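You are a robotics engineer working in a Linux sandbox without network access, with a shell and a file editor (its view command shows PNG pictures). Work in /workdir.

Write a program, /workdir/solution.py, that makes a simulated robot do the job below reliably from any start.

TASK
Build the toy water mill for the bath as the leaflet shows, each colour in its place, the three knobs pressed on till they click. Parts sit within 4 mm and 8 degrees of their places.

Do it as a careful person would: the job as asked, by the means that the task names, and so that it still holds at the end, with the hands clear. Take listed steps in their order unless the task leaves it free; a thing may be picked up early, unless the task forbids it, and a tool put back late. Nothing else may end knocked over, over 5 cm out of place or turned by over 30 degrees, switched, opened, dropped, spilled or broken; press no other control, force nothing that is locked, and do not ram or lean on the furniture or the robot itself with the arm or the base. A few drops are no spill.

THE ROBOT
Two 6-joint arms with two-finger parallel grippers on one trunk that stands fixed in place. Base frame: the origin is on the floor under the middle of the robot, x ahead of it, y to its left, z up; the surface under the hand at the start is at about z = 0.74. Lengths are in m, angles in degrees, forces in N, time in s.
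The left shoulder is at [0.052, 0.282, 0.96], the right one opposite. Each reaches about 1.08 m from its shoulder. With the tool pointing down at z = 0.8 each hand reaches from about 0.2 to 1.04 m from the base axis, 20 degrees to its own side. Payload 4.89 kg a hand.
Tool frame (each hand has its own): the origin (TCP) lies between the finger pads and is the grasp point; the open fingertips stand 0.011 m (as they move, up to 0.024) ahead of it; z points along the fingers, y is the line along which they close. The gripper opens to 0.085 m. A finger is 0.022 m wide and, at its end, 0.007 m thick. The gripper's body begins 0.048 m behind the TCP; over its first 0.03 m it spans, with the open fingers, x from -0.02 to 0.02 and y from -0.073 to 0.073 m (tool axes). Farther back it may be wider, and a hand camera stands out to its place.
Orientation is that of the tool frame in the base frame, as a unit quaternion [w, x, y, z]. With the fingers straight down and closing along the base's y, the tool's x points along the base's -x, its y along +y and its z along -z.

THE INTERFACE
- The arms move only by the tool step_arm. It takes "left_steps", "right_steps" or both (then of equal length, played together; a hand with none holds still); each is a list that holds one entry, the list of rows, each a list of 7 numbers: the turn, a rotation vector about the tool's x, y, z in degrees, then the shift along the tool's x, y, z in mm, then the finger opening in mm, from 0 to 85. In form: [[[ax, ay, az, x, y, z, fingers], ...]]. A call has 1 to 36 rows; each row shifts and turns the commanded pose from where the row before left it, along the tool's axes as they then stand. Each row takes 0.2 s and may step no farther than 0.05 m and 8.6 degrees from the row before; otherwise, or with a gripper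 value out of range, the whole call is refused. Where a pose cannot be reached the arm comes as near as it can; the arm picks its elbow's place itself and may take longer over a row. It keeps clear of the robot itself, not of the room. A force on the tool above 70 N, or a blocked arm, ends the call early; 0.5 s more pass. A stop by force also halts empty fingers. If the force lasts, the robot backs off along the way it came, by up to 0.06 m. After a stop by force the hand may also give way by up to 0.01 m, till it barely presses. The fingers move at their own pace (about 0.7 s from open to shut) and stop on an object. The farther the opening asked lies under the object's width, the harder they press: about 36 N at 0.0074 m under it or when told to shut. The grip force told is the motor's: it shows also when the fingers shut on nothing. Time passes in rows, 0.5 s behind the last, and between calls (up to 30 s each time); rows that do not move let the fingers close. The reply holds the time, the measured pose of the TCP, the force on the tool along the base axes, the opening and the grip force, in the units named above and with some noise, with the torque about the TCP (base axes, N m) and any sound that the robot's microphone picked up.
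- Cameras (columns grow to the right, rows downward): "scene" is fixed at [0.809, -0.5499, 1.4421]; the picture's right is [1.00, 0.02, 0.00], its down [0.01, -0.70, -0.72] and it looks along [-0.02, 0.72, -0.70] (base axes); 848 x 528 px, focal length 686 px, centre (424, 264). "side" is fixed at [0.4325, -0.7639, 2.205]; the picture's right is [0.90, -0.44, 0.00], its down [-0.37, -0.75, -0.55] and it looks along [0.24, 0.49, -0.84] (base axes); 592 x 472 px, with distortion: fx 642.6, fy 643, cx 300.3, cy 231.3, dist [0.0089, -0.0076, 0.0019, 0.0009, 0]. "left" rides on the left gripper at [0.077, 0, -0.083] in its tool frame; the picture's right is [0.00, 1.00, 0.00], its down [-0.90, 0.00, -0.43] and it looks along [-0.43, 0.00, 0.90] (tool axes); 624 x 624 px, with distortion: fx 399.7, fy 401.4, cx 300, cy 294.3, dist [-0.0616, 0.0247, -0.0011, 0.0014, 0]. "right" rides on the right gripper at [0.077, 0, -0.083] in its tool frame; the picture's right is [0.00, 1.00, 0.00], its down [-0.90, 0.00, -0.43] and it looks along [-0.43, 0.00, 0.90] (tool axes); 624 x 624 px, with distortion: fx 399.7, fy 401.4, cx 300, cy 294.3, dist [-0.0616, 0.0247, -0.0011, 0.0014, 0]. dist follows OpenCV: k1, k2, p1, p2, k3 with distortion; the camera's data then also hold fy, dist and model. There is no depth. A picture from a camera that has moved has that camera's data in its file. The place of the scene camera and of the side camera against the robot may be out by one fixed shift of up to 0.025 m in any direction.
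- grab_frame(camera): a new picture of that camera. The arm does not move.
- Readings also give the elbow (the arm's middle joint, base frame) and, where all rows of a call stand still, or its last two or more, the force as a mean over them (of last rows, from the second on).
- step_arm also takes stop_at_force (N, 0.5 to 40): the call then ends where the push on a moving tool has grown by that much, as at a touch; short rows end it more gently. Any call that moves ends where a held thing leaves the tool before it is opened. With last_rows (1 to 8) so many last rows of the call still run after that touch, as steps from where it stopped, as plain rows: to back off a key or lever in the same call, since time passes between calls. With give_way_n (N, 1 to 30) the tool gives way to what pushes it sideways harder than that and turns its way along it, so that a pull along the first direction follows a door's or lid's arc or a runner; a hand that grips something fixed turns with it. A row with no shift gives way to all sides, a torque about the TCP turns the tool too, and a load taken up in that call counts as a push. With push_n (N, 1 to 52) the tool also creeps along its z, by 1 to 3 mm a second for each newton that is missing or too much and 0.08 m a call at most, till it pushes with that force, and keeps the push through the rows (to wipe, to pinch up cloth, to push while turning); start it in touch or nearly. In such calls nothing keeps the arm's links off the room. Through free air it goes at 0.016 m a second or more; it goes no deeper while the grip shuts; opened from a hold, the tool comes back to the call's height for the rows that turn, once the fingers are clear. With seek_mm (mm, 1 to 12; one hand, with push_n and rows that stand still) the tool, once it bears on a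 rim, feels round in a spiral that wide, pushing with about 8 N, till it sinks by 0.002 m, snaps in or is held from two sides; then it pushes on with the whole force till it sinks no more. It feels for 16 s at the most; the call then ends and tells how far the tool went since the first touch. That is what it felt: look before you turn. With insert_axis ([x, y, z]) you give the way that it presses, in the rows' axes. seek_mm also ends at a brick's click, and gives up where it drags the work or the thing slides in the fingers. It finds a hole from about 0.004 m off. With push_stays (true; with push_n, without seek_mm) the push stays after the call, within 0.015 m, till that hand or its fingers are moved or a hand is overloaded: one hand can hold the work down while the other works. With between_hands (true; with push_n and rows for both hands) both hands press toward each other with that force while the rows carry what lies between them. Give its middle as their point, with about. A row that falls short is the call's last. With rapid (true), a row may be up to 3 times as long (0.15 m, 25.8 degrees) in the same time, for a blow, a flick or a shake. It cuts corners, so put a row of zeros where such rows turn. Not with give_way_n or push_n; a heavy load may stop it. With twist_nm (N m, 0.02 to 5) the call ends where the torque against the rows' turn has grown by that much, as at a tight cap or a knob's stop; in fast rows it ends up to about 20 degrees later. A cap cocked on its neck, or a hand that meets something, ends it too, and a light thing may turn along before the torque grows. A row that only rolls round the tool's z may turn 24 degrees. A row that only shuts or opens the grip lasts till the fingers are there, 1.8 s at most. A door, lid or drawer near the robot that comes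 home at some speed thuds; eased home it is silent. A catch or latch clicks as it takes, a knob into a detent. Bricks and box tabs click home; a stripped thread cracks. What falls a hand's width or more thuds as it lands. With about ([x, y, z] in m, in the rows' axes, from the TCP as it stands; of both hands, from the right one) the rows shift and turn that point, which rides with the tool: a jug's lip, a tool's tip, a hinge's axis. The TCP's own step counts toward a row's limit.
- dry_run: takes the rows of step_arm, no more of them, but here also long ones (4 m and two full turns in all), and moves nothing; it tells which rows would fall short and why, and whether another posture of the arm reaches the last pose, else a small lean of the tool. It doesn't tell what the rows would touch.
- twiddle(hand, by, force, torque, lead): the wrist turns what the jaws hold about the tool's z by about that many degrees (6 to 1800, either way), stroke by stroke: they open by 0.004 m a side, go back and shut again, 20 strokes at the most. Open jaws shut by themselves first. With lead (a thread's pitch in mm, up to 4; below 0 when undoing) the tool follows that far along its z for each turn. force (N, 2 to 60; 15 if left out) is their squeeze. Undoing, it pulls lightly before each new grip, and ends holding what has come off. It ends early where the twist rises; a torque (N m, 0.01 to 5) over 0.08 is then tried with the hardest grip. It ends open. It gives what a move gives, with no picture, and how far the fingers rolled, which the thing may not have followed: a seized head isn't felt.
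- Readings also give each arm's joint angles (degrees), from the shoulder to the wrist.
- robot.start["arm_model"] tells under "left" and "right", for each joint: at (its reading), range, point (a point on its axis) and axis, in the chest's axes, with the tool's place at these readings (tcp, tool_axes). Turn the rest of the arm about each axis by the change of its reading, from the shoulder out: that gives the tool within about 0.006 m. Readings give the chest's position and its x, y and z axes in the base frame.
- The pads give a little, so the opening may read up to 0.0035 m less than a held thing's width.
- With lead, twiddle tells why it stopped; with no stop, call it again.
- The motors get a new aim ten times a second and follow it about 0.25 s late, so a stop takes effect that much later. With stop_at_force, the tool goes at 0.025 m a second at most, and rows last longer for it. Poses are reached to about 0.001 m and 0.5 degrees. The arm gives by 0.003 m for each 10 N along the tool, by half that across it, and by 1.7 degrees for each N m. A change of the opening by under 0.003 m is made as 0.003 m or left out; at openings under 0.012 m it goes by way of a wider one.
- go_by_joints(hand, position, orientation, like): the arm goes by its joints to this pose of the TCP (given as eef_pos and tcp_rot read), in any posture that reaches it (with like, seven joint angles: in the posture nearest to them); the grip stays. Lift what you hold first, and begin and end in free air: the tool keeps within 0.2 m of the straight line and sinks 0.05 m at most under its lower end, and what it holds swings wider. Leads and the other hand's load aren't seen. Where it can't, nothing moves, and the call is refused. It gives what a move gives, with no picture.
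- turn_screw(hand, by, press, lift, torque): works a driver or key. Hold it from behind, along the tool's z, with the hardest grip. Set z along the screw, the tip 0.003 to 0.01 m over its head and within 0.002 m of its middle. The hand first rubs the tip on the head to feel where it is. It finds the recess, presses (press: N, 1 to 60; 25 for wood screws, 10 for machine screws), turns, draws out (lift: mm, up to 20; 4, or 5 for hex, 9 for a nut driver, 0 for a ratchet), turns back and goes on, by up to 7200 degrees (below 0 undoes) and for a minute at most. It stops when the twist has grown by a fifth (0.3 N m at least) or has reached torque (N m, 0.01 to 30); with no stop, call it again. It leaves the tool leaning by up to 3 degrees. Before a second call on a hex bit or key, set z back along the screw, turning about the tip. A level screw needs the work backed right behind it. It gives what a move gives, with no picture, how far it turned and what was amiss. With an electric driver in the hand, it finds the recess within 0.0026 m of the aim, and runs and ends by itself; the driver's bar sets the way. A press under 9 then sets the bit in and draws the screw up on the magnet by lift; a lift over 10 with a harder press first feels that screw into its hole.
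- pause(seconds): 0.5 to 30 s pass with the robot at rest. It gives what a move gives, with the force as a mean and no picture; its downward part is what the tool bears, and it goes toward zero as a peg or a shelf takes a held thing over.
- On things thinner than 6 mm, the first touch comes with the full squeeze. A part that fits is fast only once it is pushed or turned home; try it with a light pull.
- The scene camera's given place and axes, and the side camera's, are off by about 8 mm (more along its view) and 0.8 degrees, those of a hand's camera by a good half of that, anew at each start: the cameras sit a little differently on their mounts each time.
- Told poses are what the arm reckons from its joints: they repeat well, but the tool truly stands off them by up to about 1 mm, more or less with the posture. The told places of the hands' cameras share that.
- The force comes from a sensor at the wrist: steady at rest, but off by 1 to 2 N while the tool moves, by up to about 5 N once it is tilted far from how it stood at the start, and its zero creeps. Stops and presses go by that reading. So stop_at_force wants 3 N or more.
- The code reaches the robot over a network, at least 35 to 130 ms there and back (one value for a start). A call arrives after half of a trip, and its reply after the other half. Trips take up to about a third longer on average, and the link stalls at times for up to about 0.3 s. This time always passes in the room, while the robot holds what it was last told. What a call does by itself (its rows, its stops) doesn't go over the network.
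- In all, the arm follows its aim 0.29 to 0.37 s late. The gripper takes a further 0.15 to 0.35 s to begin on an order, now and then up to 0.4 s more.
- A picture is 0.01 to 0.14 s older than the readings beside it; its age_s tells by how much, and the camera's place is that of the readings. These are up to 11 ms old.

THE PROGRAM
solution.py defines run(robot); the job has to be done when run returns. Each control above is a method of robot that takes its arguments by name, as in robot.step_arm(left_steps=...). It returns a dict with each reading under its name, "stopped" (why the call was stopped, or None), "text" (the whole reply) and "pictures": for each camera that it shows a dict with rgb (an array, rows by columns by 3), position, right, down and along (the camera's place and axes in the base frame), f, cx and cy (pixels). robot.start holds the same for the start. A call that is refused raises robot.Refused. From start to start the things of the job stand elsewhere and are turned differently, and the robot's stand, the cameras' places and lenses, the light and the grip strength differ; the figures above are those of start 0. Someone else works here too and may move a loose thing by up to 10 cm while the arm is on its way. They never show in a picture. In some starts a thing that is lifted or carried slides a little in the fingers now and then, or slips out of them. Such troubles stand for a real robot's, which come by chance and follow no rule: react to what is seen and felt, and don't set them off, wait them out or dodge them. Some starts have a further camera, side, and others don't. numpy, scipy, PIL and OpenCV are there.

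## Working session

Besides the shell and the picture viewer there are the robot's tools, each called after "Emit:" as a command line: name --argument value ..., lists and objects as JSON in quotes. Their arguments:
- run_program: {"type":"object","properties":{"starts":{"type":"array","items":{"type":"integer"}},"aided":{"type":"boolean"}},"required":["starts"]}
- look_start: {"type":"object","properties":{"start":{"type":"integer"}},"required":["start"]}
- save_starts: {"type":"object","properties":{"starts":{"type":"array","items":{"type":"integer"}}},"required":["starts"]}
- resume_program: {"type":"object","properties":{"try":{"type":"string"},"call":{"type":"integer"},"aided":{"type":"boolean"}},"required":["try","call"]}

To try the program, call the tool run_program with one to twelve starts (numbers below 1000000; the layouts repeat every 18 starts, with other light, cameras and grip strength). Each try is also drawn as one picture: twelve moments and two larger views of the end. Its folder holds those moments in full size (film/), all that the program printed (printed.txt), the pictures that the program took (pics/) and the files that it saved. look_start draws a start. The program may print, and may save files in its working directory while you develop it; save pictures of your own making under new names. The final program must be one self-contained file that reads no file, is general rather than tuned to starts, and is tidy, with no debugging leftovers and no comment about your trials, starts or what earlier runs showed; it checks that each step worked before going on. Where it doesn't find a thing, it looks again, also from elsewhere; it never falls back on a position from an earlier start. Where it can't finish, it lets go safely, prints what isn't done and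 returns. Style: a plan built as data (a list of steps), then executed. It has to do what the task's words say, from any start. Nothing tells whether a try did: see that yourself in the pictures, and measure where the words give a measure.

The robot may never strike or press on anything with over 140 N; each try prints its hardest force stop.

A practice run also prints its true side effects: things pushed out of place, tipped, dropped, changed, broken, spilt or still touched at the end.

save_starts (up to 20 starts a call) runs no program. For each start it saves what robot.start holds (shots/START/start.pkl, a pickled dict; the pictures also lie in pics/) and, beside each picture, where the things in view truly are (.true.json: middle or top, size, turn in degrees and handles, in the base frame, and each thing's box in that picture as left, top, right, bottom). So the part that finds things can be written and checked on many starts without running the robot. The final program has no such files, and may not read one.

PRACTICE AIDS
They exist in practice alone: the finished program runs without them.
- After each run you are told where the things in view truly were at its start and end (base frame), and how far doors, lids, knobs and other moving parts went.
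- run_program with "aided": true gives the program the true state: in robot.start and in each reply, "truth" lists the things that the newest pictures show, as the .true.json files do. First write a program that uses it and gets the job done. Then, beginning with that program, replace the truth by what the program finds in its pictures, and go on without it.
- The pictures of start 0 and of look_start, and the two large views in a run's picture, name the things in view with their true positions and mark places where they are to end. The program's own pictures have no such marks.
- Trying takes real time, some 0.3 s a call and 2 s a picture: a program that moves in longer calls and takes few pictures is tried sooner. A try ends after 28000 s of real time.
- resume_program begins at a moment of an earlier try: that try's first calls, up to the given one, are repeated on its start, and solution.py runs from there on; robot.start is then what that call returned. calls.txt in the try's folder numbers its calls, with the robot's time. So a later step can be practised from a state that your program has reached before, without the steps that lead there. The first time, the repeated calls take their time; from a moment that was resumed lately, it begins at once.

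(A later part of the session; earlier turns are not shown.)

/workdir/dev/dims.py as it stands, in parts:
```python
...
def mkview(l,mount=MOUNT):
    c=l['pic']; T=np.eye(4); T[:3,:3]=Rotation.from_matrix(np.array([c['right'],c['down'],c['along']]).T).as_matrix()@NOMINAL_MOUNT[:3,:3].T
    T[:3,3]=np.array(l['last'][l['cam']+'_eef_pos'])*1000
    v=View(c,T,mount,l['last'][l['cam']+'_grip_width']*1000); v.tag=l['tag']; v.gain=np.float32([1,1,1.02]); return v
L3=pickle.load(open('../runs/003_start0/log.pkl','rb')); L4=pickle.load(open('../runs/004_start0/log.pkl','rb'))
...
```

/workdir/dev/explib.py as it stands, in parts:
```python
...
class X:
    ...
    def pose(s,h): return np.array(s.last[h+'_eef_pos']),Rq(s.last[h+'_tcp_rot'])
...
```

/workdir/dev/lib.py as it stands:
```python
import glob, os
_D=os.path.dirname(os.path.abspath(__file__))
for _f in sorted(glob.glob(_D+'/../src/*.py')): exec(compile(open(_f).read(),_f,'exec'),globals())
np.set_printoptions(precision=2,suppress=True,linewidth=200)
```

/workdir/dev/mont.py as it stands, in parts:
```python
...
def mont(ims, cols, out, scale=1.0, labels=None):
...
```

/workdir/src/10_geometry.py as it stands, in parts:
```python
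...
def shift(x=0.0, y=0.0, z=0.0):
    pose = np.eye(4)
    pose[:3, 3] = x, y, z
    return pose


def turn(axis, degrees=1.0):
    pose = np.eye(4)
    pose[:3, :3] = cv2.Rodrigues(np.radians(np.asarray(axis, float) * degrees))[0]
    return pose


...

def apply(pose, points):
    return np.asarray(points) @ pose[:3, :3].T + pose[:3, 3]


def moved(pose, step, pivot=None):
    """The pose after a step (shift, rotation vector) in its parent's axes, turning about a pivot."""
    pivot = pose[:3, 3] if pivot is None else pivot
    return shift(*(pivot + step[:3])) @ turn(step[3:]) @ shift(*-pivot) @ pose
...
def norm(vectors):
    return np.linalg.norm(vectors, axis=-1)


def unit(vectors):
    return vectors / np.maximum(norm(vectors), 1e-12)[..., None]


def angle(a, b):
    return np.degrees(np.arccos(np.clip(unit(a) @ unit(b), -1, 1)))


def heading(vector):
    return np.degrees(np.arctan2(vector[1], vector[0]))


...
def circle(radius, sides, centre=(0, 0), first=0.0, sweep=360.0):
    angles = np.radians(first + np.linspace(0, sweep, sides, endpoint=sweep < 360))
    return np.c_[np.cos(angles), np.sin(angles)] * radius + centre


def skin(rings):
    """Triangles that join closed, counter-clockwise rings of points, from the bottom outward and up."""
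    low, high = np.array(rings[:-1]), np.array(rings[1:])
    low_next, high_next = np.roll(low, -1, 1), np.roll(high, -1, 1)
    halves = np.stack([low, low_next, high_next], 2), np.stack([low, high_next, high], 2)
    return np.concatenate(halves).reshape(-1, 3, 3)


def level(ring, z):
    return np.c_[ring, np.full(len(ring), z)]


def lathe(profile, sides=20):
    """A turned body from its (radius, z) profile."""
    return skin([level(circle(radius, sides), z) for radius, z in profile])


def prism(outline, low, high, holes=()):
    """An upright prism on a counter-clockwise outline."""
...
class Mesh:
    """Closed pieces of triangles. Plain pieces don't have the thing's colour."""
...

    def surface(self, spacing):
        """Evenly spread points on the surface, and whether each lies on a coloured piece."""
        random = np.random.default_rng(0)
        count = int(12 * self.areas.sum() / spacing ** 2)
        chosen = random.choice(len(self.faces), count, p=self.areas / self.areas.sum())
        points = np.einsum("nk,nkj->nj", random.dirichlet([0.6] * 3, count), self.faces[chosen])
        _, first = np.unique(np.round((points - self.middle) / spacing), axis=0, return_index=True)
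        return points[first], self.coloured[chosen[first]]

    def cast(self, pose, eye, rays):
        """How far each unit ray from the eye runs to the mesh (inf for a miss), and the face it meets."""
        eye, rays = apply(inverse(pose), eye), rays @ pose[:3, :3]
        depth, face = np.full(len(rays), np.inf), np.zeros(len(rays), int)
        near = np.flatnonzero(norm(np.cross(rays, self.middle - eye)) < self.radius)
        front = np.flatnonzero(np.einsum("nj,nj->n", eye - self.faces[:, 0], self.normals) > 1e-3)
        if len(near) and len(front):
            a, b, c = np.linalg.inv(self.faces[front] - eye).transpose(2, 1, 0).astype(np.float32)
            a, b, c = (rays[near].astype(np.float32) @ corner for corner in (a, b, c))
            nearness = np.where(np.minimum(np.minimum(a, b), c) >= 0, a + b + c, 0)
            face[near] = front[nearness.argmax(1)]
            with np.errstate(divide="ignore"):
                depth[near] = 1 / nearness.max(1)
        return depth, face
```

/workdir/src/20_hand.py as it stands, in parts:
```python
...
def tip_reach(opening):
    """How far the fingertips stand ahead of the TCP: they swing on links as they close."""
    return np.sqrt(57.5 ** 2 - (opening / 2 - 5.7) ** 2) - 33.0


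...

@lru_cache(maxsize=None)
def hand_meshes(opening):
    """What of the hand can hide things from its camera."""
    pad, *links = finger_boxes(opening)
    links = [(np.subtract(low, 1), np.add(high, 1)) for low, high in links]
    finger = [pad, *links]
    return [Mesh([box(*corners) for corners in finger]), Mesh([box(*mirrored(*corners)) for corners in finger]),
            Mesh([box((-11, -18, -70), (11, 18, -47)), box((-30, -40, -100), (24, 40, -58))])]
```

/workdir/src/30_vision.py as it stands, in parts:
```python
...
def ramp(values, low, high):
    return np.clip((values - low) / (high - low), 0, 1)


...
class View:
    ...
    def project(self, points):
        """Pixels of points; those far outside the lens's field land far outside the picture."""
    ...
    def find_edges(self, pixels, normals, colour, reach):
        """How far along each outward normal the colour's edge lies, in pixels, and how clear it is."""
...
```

View /workdir/view/b.png

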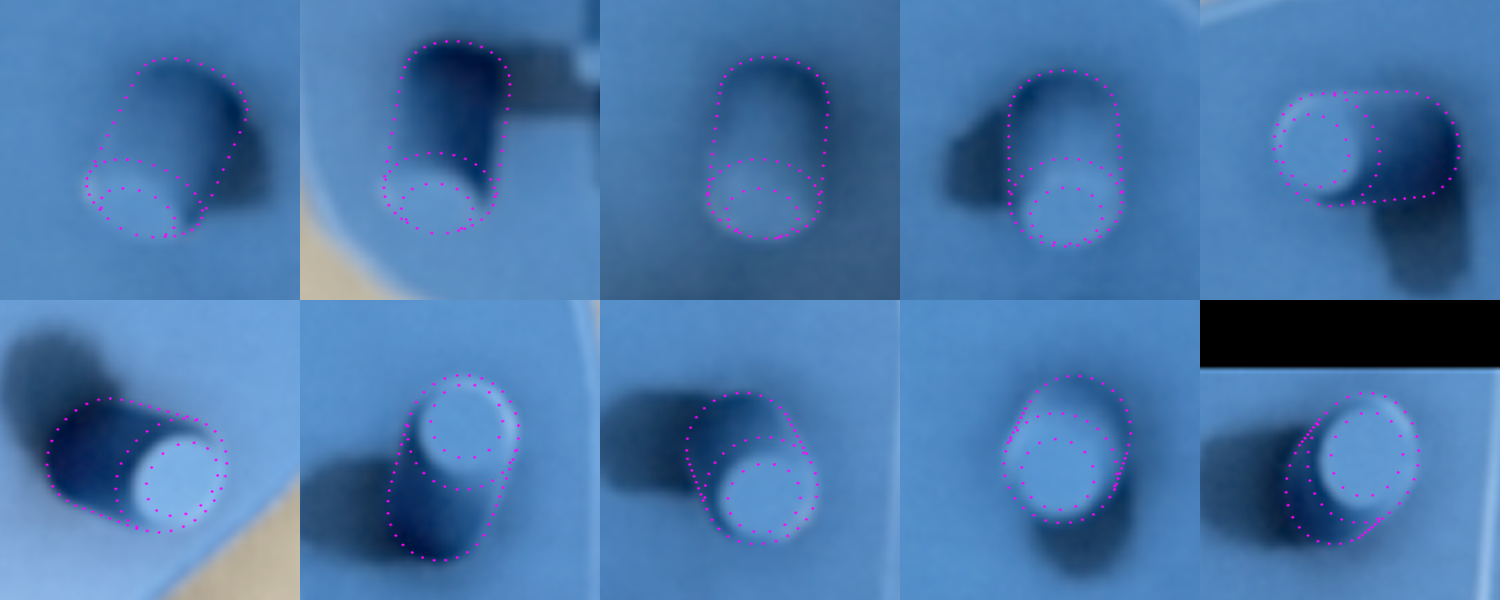

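```bash
cd /workdir/dev; cat > t1.py <<'E'
from d2 import *
F=[l for l in L3 if l['tag']=='fingers']
VL=[mkview(l) for l in F if l['cam']=='left']; VR=[mkview(l) for l in F if l['cam']=='right']
print([v.opening for v in VL],[v.opening for v in VR])
def crop2(v,box,S):
    im=(255*(v.rgb[:,:,::-1]/255.)**0.6).astype(np.uint8)
    return cv2.resize(im[box[1]:box[3],box[0]:box[2]],None,fx=S,fy=S,interpolation=cv2.INTER_CUBIC)
ims=[]
for v,box in ((VL[0],(420,350,620,624)),(VL[3],(300,335,500,624))):
    S=3.5; im=crop2(v,box,S); w=v.opening; tip=tip_reach(w)
    segs=[((-11,0,-37.5),(-11,0,0)),((-11,0,0),(11,0,0)),((11,0,0),(11,7.5,0)),((11,7.5,0),(11,7.5,-37.5)),((-11,0,-37.5),(-11,7.5,-37.5)),((11,0,-37.5),(11,7.5,-37.5)),((7,7.5,-11),(7,13.5,-11)),((7,13.5,-11),(7,13.5,-37))]
    for a,b in segs:
        P=np.linspace(a,b,12)+[0,w/2,tip]
        for u in (v.project(apply(v.tool,P))-box[:2]+0.5)*S-0.5: cv2.circle(im,tuple(np.round(u*16).astype(int).tolist()),16,(255,0,255),-1,cv2.LINE_AA,4)
    ims.append(im)
mont(ims,2,'../view/a.png')
E
python3 t1.py
```

```text
[85.3, 70.5, 55.300000000000004, 40.5, 25.3, 14.5, 0.0, 85.3] [85.3, 70.5, 55.300000000000004, 40.5, 25.3, 14.5, 0.0, 85.3]
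```

View /workdir/view/a.png

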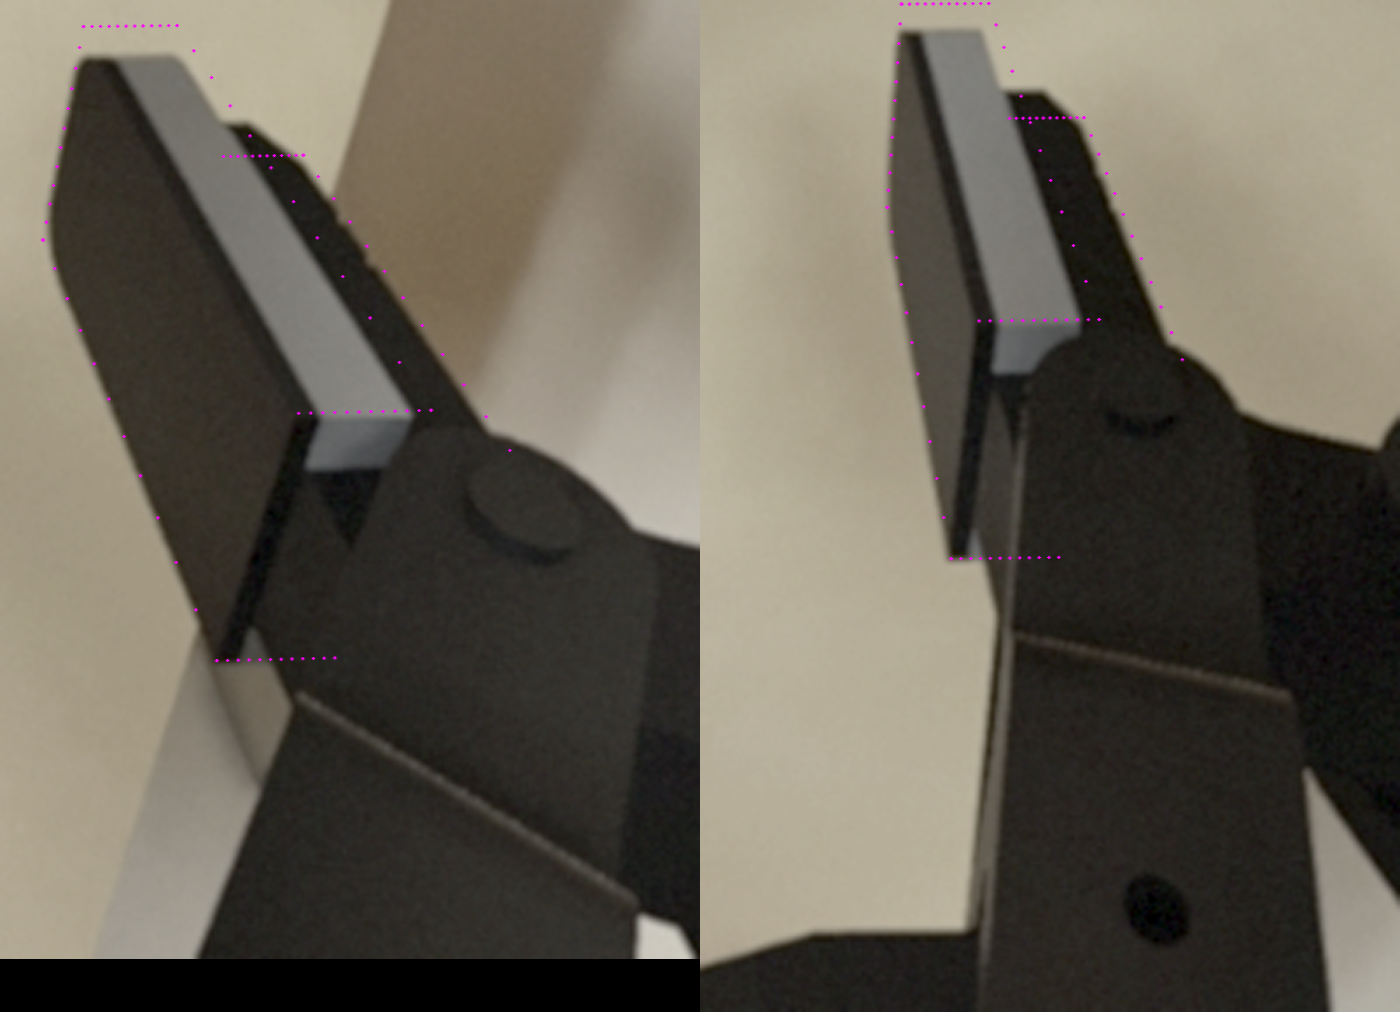

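```bash
cd /workdir/dev; cat > t1.py <<'E'
from d2 import *
F=[l for l in L3 if l['tag']=='fingers']
VL=[mkview(l) for l in F if l['cam']=='left']; VR=[mkview(l) for l in F if l['cam']=='right']
SEG=dict(A=((-11,0,-35),(-11,0,-7),(0,-1,0)),B=((-7,0,0),(5,0,0),(0,-1,0)),C=((9.5,1,-1.2),(9.5,5,-1.2),(1,0,0)),D=((7,13.3,-12),(7,13.3,-30),(0,1,0)),E=((11,6.5,-3.5),(11,6.5,-7.5),(0,1,0)))
PALM=dict(H=((8.1,9,-48),(8.1,14.5,-48),(1,0,0)),I=((7.6,6.5,-48),(4.9,1.5,-48),(1,-0.5,0)),J=((7.3,16,-48),(5,16,-48),(0,1,0)))
for v in VL[:7]:
    v.maps['dark']=np.float32(ramp(v.hsv[2],0.5,0.4)); s=''
    for k,(a,b,o) in {**SEG,**PALM}.items():
        s+=' %s'%k
        for sg in (1,-1):
            P=(np.linspace(a,b,12)+([0,v.opening/2,tip_reach(v.opening)] if k in SEG else 0))*[1,sg,1]; O=unit(np.array(o,float))*[1,sg,1]
            W=apply(v.tool,P); u=v.project(W); t=unit(u[-1]-u[0]); n=t[::-1]*[1,-1]; d=(v.project(apply(v.tool,P+O*0.1))-u)@n/0.1
            if d[0]<0: n,d=-n,-d
            g,c=v.find_edges(u,np.tile(n,(12,1)),'dark',5); ok=c>0.3
            s+=' %5.2f'%np.median((g/d)[ok]) if ok.sum()>5 else '     -'
    print('%4.0f'%v.opening,s)
E
python3 t1.py
```

```text
  85  A  0.18 -0.22 B  0.02 -0.45 C -0.50 -0.56 D     -  0.08 E -0.33  0.02 H  0.43  0.44 I  0.14 -0.31 J -0.19  0.62
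  70  A  0.28 -0.16 B  0.13 -0.32 C -0.38 -0.48 D -0.32  0.03 E -0.42 -0.05 H  0.43  0.44 I  0.14 -0.31 J -0.19  0.61
  55  A  0.17 -0.27 B  0.04 -0.40 C -0.37 -0.52 D -0.20  0.18 E -0.31  0.11 H  0.42  0.44 I  0.14 -0.32 J -0.19  0.61
  40  A  0.25 -0.19 B  0.19 -0.28 C -0.23 -0.37 D -0.29  0.13 E -0.36  0.04 H  0.42  0.43 I  0.14 -0.31 J     -     -
  25  A  0.12 -0.33 B  0.08 -0.41 C -0.33 -0.33 D -0.16  0.29 E -0.24  0.19 H     -     - I  0.13 -0.32 J     -     -
  14  A  0.21 -0.25 B  0.16 -0.26 C -0.23 -0.29 D -0.24  0.21 E -0.34  0.17 H     -     - I  0.14 -0.33 J     -     -
   0  A     -     - B     -     - C -0.37 -0.36 D -1.10 -0.62 E -1.15 -0.67 H     -     - I     -     - J     -     -
```

```bash
cd /workdir; df -h . | tail -1; du -sh runs; python3 - <<'E'
import pickle,numpy as np
np.set_printoptions(precision=3,suppress=True)
s=pickle.load(open('shots/0/start.pkl','rb'))
print(s.keys())
for h in ('left','right'):
    m=s['arm_model'][h]
    for k,v in m.items(): print(k,np.array(v) if not isinstance(v,str) else v)
print(s['text'][:300]); print({k:(v if k!='rgb' else v.shape) for k,v in s['pictures']['left'].items()})
L=pickle.load(open('runs/004_start0/log.pkl','rb'))
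print(L[38]['last']['text']); print(L[38]['last'].keys()); print(L[38]['read'].keys())
E
grep -i -m8 "stop" runs/004_start0/out.txt; head -30 runs/004_start0/calls.txt | cut -c1-200
```

```text
/dev/vda        252G  1.8G   80G   3% /
229M	runs
dict_keys(['stopped', 'text', 'time_s', 'left_eef_pos', 'left_tcp_rot', 'left_wrist_force', 'left_torque', 'left_grip_width', 'left_gripper_force', 'left_joint angles', 'left_elbow', 'right_eef_pos', 'right_tcp_rot', 'right_wrist_force', 'right_torque', 'right_grip_width', 'right_gripper_force', 'right_joint angles', 'right_elbow', 'chest position', 'chest axes', 'pictures', 'arm_model'])
at [  3.37   3.52   0.   106.55 110.11  90.     3.38]
range [[-170.  170.]
 [ -95.  112.]
 [   0.    0.]
 [   2.  164.]
 [ -66.  273.]
 [-170.  170.]
 [-175.  175.]]
point [[0.06  0.42  0.   ]
 [0.052 0.282 0.   ]
 [0.052 0.282 0.   ]
 [0.086 0.411 0.424]
 [0.453 0.39  0.29 ]
 [0.446 0.263 0.29 ]
 [0.546 0.257 0.19 ]]
axis [[ 0.     0.    -1.   ]
 [ 0.059  0.998  0.   ]
 [ 0.     0.     0.   ]
 [ 0.059  0.998  0.   ]
 [-0.059 -0.998  0.   ]
 [ 0.998 -0.059  0.001]
 [-0.001  0.     1.   ]]
slides [False False False False False False False]
tcp [0.546 0.257 0.048]
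tool_axes [[-1.    -0.    -0.001]
 [-0.     1.     0.   ]
 [ 0.001  0.    -1.   ]]
at [  6.99   7.86   0.    95.09 102.94  90.     6.99]
range [[-170.  170.]
 [ -95.  112.]
 [   0.    0.]
 [   2.  164.]
 [ -66.  273.]
 [-170.  170.]
 [-175.  175.]]
point [[ 0.06  -0.42   0.   ]
 [ 0.043 -0.283  0.   ]
 [ 0.043 -0.283  0.   ]
 [ 0.117 -0.406  0.421]
 [ 0.496 -0.359  0.333]
 [ 0.48  -0.233  0.333]
 [ 0.58  -0.221  0.233]]
axis [[ 0.     0.     1.   ]
 [-0.122  0.993  0.   ]
 [ 0.     0.     0.   ]
 [-0.122  0.993  0.   ]
 [ 0.122 -0.993  0.   ]
 [-0.993 -0.122  0.   ]
 [-0.     0.    -1.   ]]
slides [False False False False False False False]
tcp [ 0.58  -0.221  0.091]
tool_axes [[-1.  0.  0.]
 [ 0.  1.  0.]
 [-0.  0. -1.]]
time_s: 0.0
left_eef_pos: [0.5457, 0.2572, 1.0076]
left_tcp_rot: [0.0, 0.0, 1.0, 0.0]
left_wrist_force: [0.0, 0.0, 0.0]
left_torque: [0.0, 0.0, 0.0]
left_grip_width: 0.0853
left_gripper_force: 0.2
left_joint angles: [3.4, 3.5, 0.0, 106.6, 110.1, 90.0, 3.4]
left_elbow: [0.0859, 0.4109, 1.384]
right_e
{'position': array([0.47 , 0.257, 1.091]), 'right': array([ 0.001,  1.   , -0.001]), 'down': array([ 0.902, -0.001,  0.432]), 'along': array([ 0.432, -0.001, -0.902]), 'f': 399.7, 'cx': 300.0, 'cy': 294.3, 'fy': 401.4, 'dist': array([-0.062,  0.025, -0.001,  0.001,  0.   ]), 'model': 'radial', 'age_s': 0.086, 'rgb': (624, 624, 3)}
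time_s: 79.7
left_eef_pos: [0.7186, -0.0168, 0.8855]
left_tcp_rot: [-0.107, 0.974, -0.199, 0.0]
left_wrist_force: [0.3, -0.2, 0.1]
left_torque: [0.02, 0.03, 0.01]
left_grip_width: 0.018
left_gripper_force: 0.1
left_joint angles: [27.4, 49.5, 0.0, 56.5, 102.6, 101.8, -175.2]
left_elbow: [0.3439, 0.265, 1.2359]
left hand out of reach, approached as far as the arm can: row 1 (row 1: joint 6 at its end (1 is at the shoulder); short by 0.02 m and 7.0 degrees)
right_eef_pos: [0.5024, -0.3196, 1.0947]
right_tcp_rot: [0.67, -0.202, 0.659, 0.276]
right_wrist_force: [0.2, -0.7, -4.4]
right_torque: [0.3, -0.48, 0.08]
right_grip_width: 0.0853
right_gripper_force: 0.0
right_joint angles: [-42.6, 19.1, 0.0, 143.1, 272.6, 8.4, 25.6]
right_elbow: [0.167, -0.5091, 1.3621]
left joints allow a turn about the tool's z of: [0.0, -350.0]
chest position: [-0.0001, 0.0001, 0.9601]
chest axes: [[1.0, 0.0, 0.0], [0.0, 1.0, 0.0], [0.0, 0.0, 1.0]]
dict_keys(['stopped', 'text', 'time_s', 'left_eef_pos', 'left_tcp_rot', 'left_wrist_force', 'left_torque', 'left_grip_width', 'left_gripper_force', 'left_joint angles', 'left_elbow', 'left hand out of reach, approached as far as the arm can', 'right_eef_pos', 'right_tcp_rot', 'right_wrist_force', 'right_torque', 'right_grip_width', 'right_gripper_force', 'right_joint angles', 'right_elbow', "left joints allow a turn about the tool's z of", 'chest position', 'chest axes', 'truth'])
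dict_keys(['stopped', 'text', 'taken', 'truth'])
move left [0.851 0.35  0.815] err [ 0.9  0.6 23.6] 0.34 stopped in row 1 (left hand): the force on the tool changed by as much as was asked; the commanded pose now lies on the row's line, as far along as the tool got [-4.7, 49.5, 0.0, 64.0, 113.7, 89.9, -4.5] F [-0.3, 0.1, 6.5] w 0.012 t 99.7
move left [0.75  0.068 0.768] err [0.  0.2 2.7] 0.23 stopped in row 1 (left hand): the force on the tool changed by as much as was asked; the commanded pose now lies on the row's line, as far along as the tool got [17.0, 51.5, 0.0, 71.1, 122.7, 90.0, 16.9] F [0.2, 0.0, 0.8] w 0.0275 t 130.8
move left [0.7555 0.1284 0.766 ] err [ 0.4 -0.7  2.8] 0.44 stopped in row 1 (left hand): the force on the tool changed by as much as was asked; the commanded pose now lies on the row's line, as far along as the tool got [12.7, 49.4, 0.0, 75.7, 125.0, 90.4, -77.2] F [0.1, 0.4, 1.3] w 0.0213 t 165.4
move left [0.7555 0.2665 0.766 ] err [0.4 0.2 2.6] 0.43 stopped in row 1 (left hand): the force on the tool changed by as much as was asked; the commanded pose now lies on the row's line, as far along as the tool got [1.6, 44.8, 0.0, 84.9, 129.4, 89.9, 1.8] F [-0.6, 0.3, 1.7] w 0.022 t 198.8
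move left [ 0.752 -0.044  0.765] err [0.3 0.6 3.9] 0.12 stopped in row 1 (left hand): the force on the tool changed by as much as was asked; the commanded pose now lies on the row's line, as far along as the tool got [24.5, 59.6, 0.0, 55.1, 114.6, 90.0, -7.6] F [0.0, -0.1, 2.0] w 0.024 t 230.1
move left [0.78  0.344 0.787] err [-0.2 -0.7  3.1] 0.25 stopped in row 1 (left hand): the force on the tool changed by as much as was asked; the commanded pose now lies on the row's line, as far along as the tool got [-4.6, 44.2, 0.0, 82.2, 126.3, 90.0, -49.4] F [-0.4, 0.1, 1.2] w 0.056 t 258.9
move left [0.691 0.439 0.772] err [-0.2 -0.3  2.8] 0.26 stopped in row 1 (left hand): the force on the tool changed by as much as was asked; the commanded pose now lies on the row's line, as far along as the tool got [-14.0, 36.0, 0.0, 100.9, 136.7, 90.0, -13.9] F [0.2, -0.2, 1.4] w 0.014 t 289.5
move left [0.665 0.347 0.772] err [ 0.1 -1.   3.9] 0.47 stopped in row 1 (left hand): the force on the tool changed by as much as was asked; the commanded pose now lies on the row's line, as far along as the tool got [-5.8, 33.8, 0.0, 104.9, 138.6, 89.9, 24.8] F [0.0, -0.5, 0.7] w 0.0575 t 323.1
1 2.1 s step_arm
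2 5.0 s step_arm
3 5.0 s grab_frame
4 7.4 s step_arm
5 7.4 s grab_frame
6 9.1 s step_arm
7 9.2 s grab_frame
8 10.6 s step_arm
9 10.6 s grab_frame
10 13.0 s step_arm
11 13.0 s grab_frame
12 14.7 s step_arm
13 14.7 s grab_frame
14 17.1 s step_arm
15 17.1 s grab_frame
16 18.6 s step_arm
17 18.6 s grab_frame
18 20.8 s step_arm
19 20.8 s grab_frame
20 23.5 s step_arm
21 23.6 s grab_frame
22 25.1 s step_arm
23 25.1 s grab_frame
24 26.8 s step_arm
25 26.8 s grab_frame
26 28.9 s step_arm
27 29.0 s grab_frame
28 31.3 s step_arm
29 31.4 s grab_frame
30 33.9 s step_arm
```

```bash
cd /workdir
python3 - <<'E'
import re
p='src/10_geometry.py'
s=open(p).read()
old=s[s.index('    def surface(self, spacing):'):s.index('    def cast(self')]
new='''    @lru_cache(maxsize=None)
    def surface(self, spacing):
        """Evenly spread points on the surface, and whether each lies on a coloured piece."""
        random = np.random.default_rng(0)
        count = int(12 * self.areas.sum() / spacing ** 2)
        chosen = random.choice(len(self.faces), count, p=self.areas / self.areas.sum())
        points = np.einsum("nk,nkj->nj", random.dirichlet([0.6] * 3, count), self.faces[chosen])
        _, first = np.unique(np.round((points - self.middle) / spacing), axis=0, return_index=True)
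        return points[first], self.coloured[chosen[first]]

    @cached_property
    def hull(self):
        return ConvexHull(np.unique(np.round(self.faces.reshape(-1, 3), 4), axis=0))

    @cached_property
    def mass_centre(self):
        volumes = np.linalg.det(self.faces)
        return volumes @ self.faces.sum(1) / (4 * volumes.sum())

'''
s=s.replace(old,new)
s=s.replace('''def apply(pose, points):
    return np.asarray(points) @ pose[:3, :3].T + pose[:3, 3]
''','''def apply(pose, points):
    return np.asarray(points) @ pose[:3, :3].T + pose[:3, 3]


def apply_each(poses, points):
    return np.float32(points) @ np.float32(poses[:, :3, :3]).transpose(0, 2, 1) + np.float32(poses[:, None, :3, 3])
''')
s=s.replace('''def heading(vector):''','''def swing(start, end):
    """The least turn that takes one direction to another."""
    axis = np.cross(start, end)
    return turn(unit(axis) if norm(axis) > 1e-9 else X, angle(start, end))


def heading(vector):''')
open(p,'w').write(s)
E
cat > src/15_parts.py <<'E'


# ---------------------------------------------------------------------------------------------
# The kit, and the plan of its leaflet.
# ---------------------------------------------------------------------------------------------

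TABLE = 740.0
PLATE_TOP, BRIDGE_THICKNESS, PILLAR_BODY, SPIGOT, SPINNER_HEIGHT = 14.0, 8.0, 74.0, 8.0, 14.0
FORK_HEIGHT, AXLE_HEIGHT = 42.0, 35.0
BUOY_PEG = (88.0, -44.0, PLATE_TOP)


@dataclass(frozen=True)
class Grip:
    """Where the pads take a part: their middle, the line along which they close, and the width."""
    middle: tuple
    across: tuple
    width: float


@dataclass(frozen=True, eq=False)
class Shape:
    """A part's body, the turns that leave it as it is, and its grips."""
    mesh: Mesh
    twins: np.ndarray
    grips: tuple = ()
    turned: bool = False

    @cached_property
    def rests(self):
        """The ways in which it can lie on a level top at z = 0, the upright one first."""
        hull, centre, sides = self.mesh.hull, self.mesh.mass_centre, []
        for plane in sorted(np.unique(np.round(hull.equations, 5), axis=0), key=lambda plane: plane[2]):
            rest = shift(z=-plane[3]) @ swing(plane[:3], -Z)
            corners = apply(rest, hull.points[hull.vertices])
            foot = cv2.convexHull(np.float32(corners[corners[:, 2] < 0.05, :2]))
            steady = cv2.pointPolygonTest(foot, tuple(apply(rest, centre)[:2]), True) > 0.4
            downs = self.twins[:, :3, :3] @ plane[:3]
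            if steady and all((downs @ other).max() < 0.985 for other, _ in sides):
                sides.append((plane[:3], rest))
        return [shift(*-apply(rest, self.mesh.middle)[:2]) @ rest for _, rest in sides]


def turns(axis, count):
    return np.array([turn(axis, 360 * k / count) for k in range(count)])


def round_shape(pieces, grips, plain=()):
    grips = tuple(Grip((0, 0, height), (0, 1, 0), width) for height, width in grips)
    return Shape(Mesh(pieces, plain), turns(Z, 24), grips, turned=True)


def peg(x, y, z):
    return apply(shift(x, y, z), lathe([(0, 0), (5.9, 0), (5.9, 15.5), (4.5, 17), (0, 17)], 14))


def fork(x, z):
    side = [(18, 0), (10.5, FORK_HEIGHT), (6.5, FORK_HEIGHT), (3.5, FORK_HEIGHT - 4), (3.5, AXLE_HEIGHT - 3)]
    cheek = side + [(-across, up) for across, up in side[::-1]]
    return [apply(shift(x, 0, z) @ turn(X, 90), prism(cheek, low, low + 6)) for low in (18, -24)]


def base():
    def rim(inset, z):
        corners = zip([(99, 29.2), (-99, 29.2), (-99, -29.2), (99, -29.2)], range(0, 360, 90))
        return level(np.vstack([circle(35.7 - inset, 7, centre, first, 90) for centre, first in corners]), z)

    rims = [rim(0, 6.8), rim(0, PLATE_TOP - 2), rim(2, PLATE_TOP)]
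    plate = skin([rims[0] * Z, *rims, rims[-1] * Z])
    pegs = [peg(x, 0, PLATE_TOP) for x in (-100, 0, 100)] + [peg(*BUOY_PEG)]
    foot = box((-100, -30, 0), (100, 30, 6.8))
    return Shape(Mesh([plate, *pegs, *fork(-50, PLATE_TOP), *fork(50, PLATE_TOP)], [foot]), turns(Z, 1))


def bridge(half_length, holes, forks, middle):
    edge = [(-half_length, -25), (half_length, -25), (half_length, 25), (-half_length, 25)]
    plate = prism(edge, 0, BRIDGE_THICKNESS, [circle(radius, 18, (x, 0)) for x, radius in holes])
    cheeks = [cheek for x in forks for cheek in fork(x, BRIDGE_THICKNESS)]
    grips = tuple(Grip((middle, 0, BRIDGE_THICKNESS / 2), (0, side, 0), 50) for side in ((1, -1) if forks else (1,)))
    return Shape(Mesh([plate, *cheeks]), turns(Z, 1) if forks else with_flips(turns(Z, 2), 4), grips)


def with_flips(twins, height):
    return np.vstack([twins, twins @ shift(z=height) @ turn(X, 180) @ shift(z=-height)])


def wheel():
    paddles = [apply(spoke, box((3, -14.8, -1), (28.8, 14.8, 1))) for spoke in turns(Y, 6)]
    disc = lathe([(0, 15), (19.8, 15), (19.8, 16.5), (0, 16.5)], 24)
    axle = apply(turn(X, 90), lathe([(0, -29), (3, -29), (3, 29), (0, 29)], 10))
    mesh = Mesh(paddles + [apply(turn(X, side), disc) for side in (90, -90)], [axle])
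    return Shape(mesh, with_flips(turns(Y, 6), 0), (Grip((0, 0, 0), (1, 0, 0), 57.6),))


def spinner():
    hub = lathe([(6.5, 0), (11.2, 0), (11.2, SPINNER_HEIGHT), (6.5, SPINNER_HEIGHT), (6.5, 0)])
    blades = [apply(spoke, box((10, -1, 1.3), (25.8, 1, 12.7))) for spoke in turns(Z, 4)]
    return Shape(Mesh([hub, *blades]), with_flips(turns(Z, 4), 7), (Grip((0, 0, 7), (0, 1, 0), 51.6),))


def pillar(height):
    profile = [(0, 0), (10.8, 0), (10.8, PILLAR_BODY), (5.9, PILLAR_BODY), (5.9, height - 1.5), (4.4, height)]
    return round_shape([lathe(profile + [(0, height)])], [(60, 21.6)])


def funnel(neck, radius, band, height):
    outside = [(0, 0), (11, 0), (11, SPIGOT), (neck, SPIGOT), (radius, band), (radius, height)]
    inside = [(radius - 2, height), (radius - 2, height - 6), (3, SPIGOT + 3), (0, SPIGOT + 3)]
    return round_shape([lathe(outside + inside, 32)], [((band + height) / 2, 2 * radius)])


def buoy():
    body = lathe([(0, 0), (13.9, 0), (13.9, 19.2), (9.9, 26), (0, 26)])
    lamp = lathe([(0, 36), (6.5, 36), (6.45, 42.7), (2, 47), (0, 47)])
    return round_shape([body, lamp], [(11, 27.8)], [lathe([(0, 26.01), (9.9, 26.01), (6.5, 35.99), (0, 35.99)])])


def knob():
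    return round_shape([lathe([(0, 0), (10.8, 0), (10.8, 15), (8, 19.5), (3, 21.3), (0, 21.3)])], [(8, 21.6)])


def sieve():
    profile = [(0, 0), (25, 0), (25, 3), (7, 3), (7, 24.5), (5.5, 26), (0, 26)]
    return round_shape([lathe(profile, 32)], [(16, 14), (1.5, 50)])


WHEEL, KNOB = wheel(), knob()
# Each kind's colour and shape, in the order in which they are looked for: the large ones first.
KINDS = {
    "base": ("blue", base()),
    "long bridge": ("yellow", bridge(120, [(-100, 6.8), (-50, 7), (0, 6.8), (50, 12.5), (100, 6.8)], [-50], -8)),
    "short bridge": ("red", bridge(70, [(-50, 6.8), (0, 12.5), (50, 6.8)], [], 0)),
    "purple pillar": ("purple", pillar(108)),
    "orange pillar": ("orange", pillar(98)),
    "green pillar": ("green", pillar(93)),
    "red wheel": ("red", WHEEL),
    "yellow wheel": ("yellow", WHEEL),
    "pink wheel": ("pink", WHEEL),
    "large funnel": ("blue", funnel(16.1, 28, 32, 44)),
    "small funnel": ("green", funnel(15.6, 20, 25, 36)),
    "buoy": ("red", buoy()),
    "spinner": ("teal", spinner()),
    "sieve": ("white", sieve()),
    "red knob": ("red", KNOB),
    "white knob": ("white", KNOB),
}


@dataclass(frozen=True)
class Step:
    """One part to add: its place in the base's frame, and the parts that take it."""
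    name: str
    kind: str
    place: tuple
    on: tuple
    clicks: bool = False


LOWER_DECK = PLATE_TOP + PILLAR_BODY + BRIDGE_THICKNESS
UPPER_DECK = LOWER_DECK + PILLAR_BODY + BRIDGE_THICKNESS
PLAN = [
    Step("red wheel", "red wheel", (-50, 0, PLATE_TOP + AXLE_HEIGHT), ("base",)),
    Step("yellow wheel", "yellow wheel", (50, 0, PLATE_TOP + AXLE_HEIGHT), ("base",)),
    Step("buoy", "buoy", BUOY_PEG, ("base",)),
    Step("left orange pillar", "orange pillar", (-100, 0, PLATE_TOP), ("base",)),
    Step("middle orange pillar", "orange pillar", (0, 0, PLATE_TOP), ("base",)),
    Step("purple pillar", "purple pillar", (100, 0, PLATE_TOP), ("base",)),
    Step("long bridge", "long bridge", (0, 0, LOWER_DECK - BRIDGE_THICKNESS),
         ("left orange pillar", "middle orange pillar", "purple pillar")),
    Step("pink wheel", "pink wheel", (-50, 0, LOWER_DECK + AXLE_HEIGHT), ("long bridge",)),
    Step("spinner", "spinner", (100, 0, LOWER_DECK), ("purple pillar",)),
    Step("small funnel", "small funnel", (50, 0, LOWER_DECK - SPIGOT), ("long bridge",)),
    Step("red knob", "red knob", (100, 0, LOWER_DECK + SPINNER_HEIGHT), ("purple pillar",), clicks=True),
    Step("left green pillar", "green pillar", (-100, 0, LOWER_DECK), ("left orange pillar",)),
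    Step("middle green pillar", "green pillar", (0, 0, LOWER_DECK), ("middle orange pillar",)),
    Step("short bridge", "short bridge", (-50, 0, UPPER_DECK - BRIDGE_THICKNESS),
         ("left green pillar", "middle green pillar")),
    Step("left white knob", "white knob", (-100, 0, UPPER_DECK), ("left green pillar",), clicks=True),
    Step("middle white knob", "white knob", (0, 0, UPPER_DECK), ("middle green pillar",), clicks=True),
    Step("large funnel", "large funnel", (-50, 0, UPPER_DECK - SPIGOT), ("short bridge",)),
    Step("sieve", "sieve", (-50, 0, UPPER_DECK + 30), ("large funnel",)),
]


@dataclass(eq=False)
class Part:
    """One piece of the kit, and its pose as far as that is known."""
    kind: str
    pose: np.ndarray = None

    def __post_init__(self):
        self.colour, self.shape = KINDS[self.kind]
        self.mesh = self.shape.mesh

    @property
    def middle(self):
        return apply(self.pose, self.mesh.middle)
E
cd dev; python3 - <<'E'
import time; t=time.time()
from lib import *
print(time.time()-t)
for k,(c,s) in KINDS.items():
    print(k,len(s.mesh.faces),s.mesh.mass_centre,[ (np.round(r[2,:3],2).tolist(),round(r[2,3],1)) for r in s.rests])
print(time.time()-t)
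E
```

```text
0.3758695125579834
base 660 [ 0.43 -0.22 10.63] [([0.0, 0.0, 1.0], np.float64(0.0)), ([1.0, 0.0, 0.0], np.float64(134.7)), ([0.0, 1.0, 0.0], np.float64(64.9)), ([0.0, -1.0, 0.0], np.float64(64.9)), ([-1.0, 0.0, 0.0], np.float64(134.7)), ([0.0, -0.73, -0.68], np.float64(55.7)), ([0.0, 0.73, -0.68], np.float64(56.1)), ([0.0, 0.0, -1.0], np.float64(56.0))]
long bridge 464 [-7.94  0.    6.89] [([0.0, 0.0, 1.0], np.float64(0.0)), ([1.0, 0.0, 0.0], np.float64(120.0)), ([0.0, 1.0, 0.0], np.float64(25.0)), ([0.0, -1.0, 0.0], np.float64(25.0)), ([-1.0, 0.0, 0.0], np.float64(120.0)), ([-0.25, 0.0, -0.97], np.float64(38.3))]
short bridge 240 [ 0. -0.  4.] [([0.0, 0.0, 1.0], np.float64(0.0)), ([1.0, 0.0, 0.0], np.float64(70.0)), ([0.0, 1.0, 0.0], np.float64(25.0))]
purple pillar 200 [-0.    0.   43.43] [([0.0, 0.0, 1.0], np.float64(0.0)), ([0.99, 0.16, 0.0], np.float64(10.7)), ([0.0, 0.0, -1.0], np.float64(108.0))]
orange pillar 200 [-0.    0.   41.25] [([0.0, 0.0, 1.0], np.float64(0.0)), ([0.99, 0.16, 0.0], np.float64(10.7)), ([0.0, 0.0, -1.0], np.float64(98.0))]
green pillar 200 [-0.    0.   40.24] [([0.0, 0.0, 1.0], np.float64(0.0)), ([0.99, 0.16, 0.0], np.float64(10.7)), ([0.0, 0.0, -1.0], np.float64(93.0))]
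red wheel 304 [ 0.  0. -0.] [([0.0, 0.0, 1.0], np.float64(25.4)), ([0.5, 0.0, 0.87], np.float64(28.8)), ([0.0, 0.85, 0.53], np.float64(26.1)), ([0.0, 1.0, 0.0], np.float64(29.0))]
yellow wheel 304 [ 0.  0. -0.] [([0.0, 0.0, 1.0], np.float64(25.4)), ([0.5, 0.0, 0.87], np.float64(28.8)), ([0.0, 0.85, 0.53], np.float64(26.1)), ([0.0, 1.0, 0.0], np.float64(29.0))]
pink wheel 304 [ 0.  0. -0.] [([0.0, 0.0, 1.0], np.float64(25.4)), ([0.5, 0.0, 0.87], np.float64(28.8)), ([0.0, 0.85, 0.53], np.float64(26.1)), ([0.0, 1.0, 0.0], np.float64(29.0))]
large funnel 512 [-0.   -0.   21.97] [([0.0, 0.0, 1.0], np.float64(0.0)), ([0.89, 0.09, 0.44], np.float64(10.8)), ([0.0, 0.0, -1.0], np.float64(44.0))]
small funnel 512 [-0.  -0.  16.8] [([0.0, 0.0, 1.0], np.float64(0.0)), ([0.96, 0.09, 0.25], np.float64(13.0)), ([0.0, 0.0, -1.0], np.float64(36.0))]
buoy 320 [-0.   -0.   16.17] [([0.0, 0.0, 1.0], np.float64(0.0)), ([0.99, 0.16, 0.0], np.float64(13.7)), ([0.94, 0.15, -0.3], np.float64(18.8)), ([0.0, 0.0, -1.0], np.float64(47.0))]
spinner 208 [-0.  0.  7.] [([0.0, 0.0, 1.0], np.float64(0.0)), ([1.0, 0.0, 0.0], np.float64(25.8)), ([0.71, 0.71, 0.0], np.float64(19.0))]
sieve 320 [-0.    0.    6.29] [([0.0, 0.0, 1.0], np.float64(0.0)), ([0.76, 0.08, -0.64], np.float64(21.0)), ([0.0, 0.0, -1.0], np.float64(26.0))]
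red knob 160 [-0.   -0.    9.56] [([0.0, 0.0, 1.0], np.float64(0.0)), ([0.99, 0.16, 0.0], np.float64(10.7)), ([0.84, 0.13, -0.52], np.float64(16.9)), ([0.31, 0.16, -0.94], np.float64(21.0)), ([0.0, 0.0, -1.0], np.float64(21.3))]
white knob 160 [-0.   -0.    9.56] [([0.0, 0.0, 1.0], np.float64(0.0)), ([0.99, 0.16, 0.0], np.float64(10.7)), ([0.84, 0.13, -0.52], np.float64(16.9)), ([0.31, 0.16, -0.94], np.float64(21.0)), ([0.0, 0.0, -1.0], np.float64(21.3))]
0.4811680316925049
```

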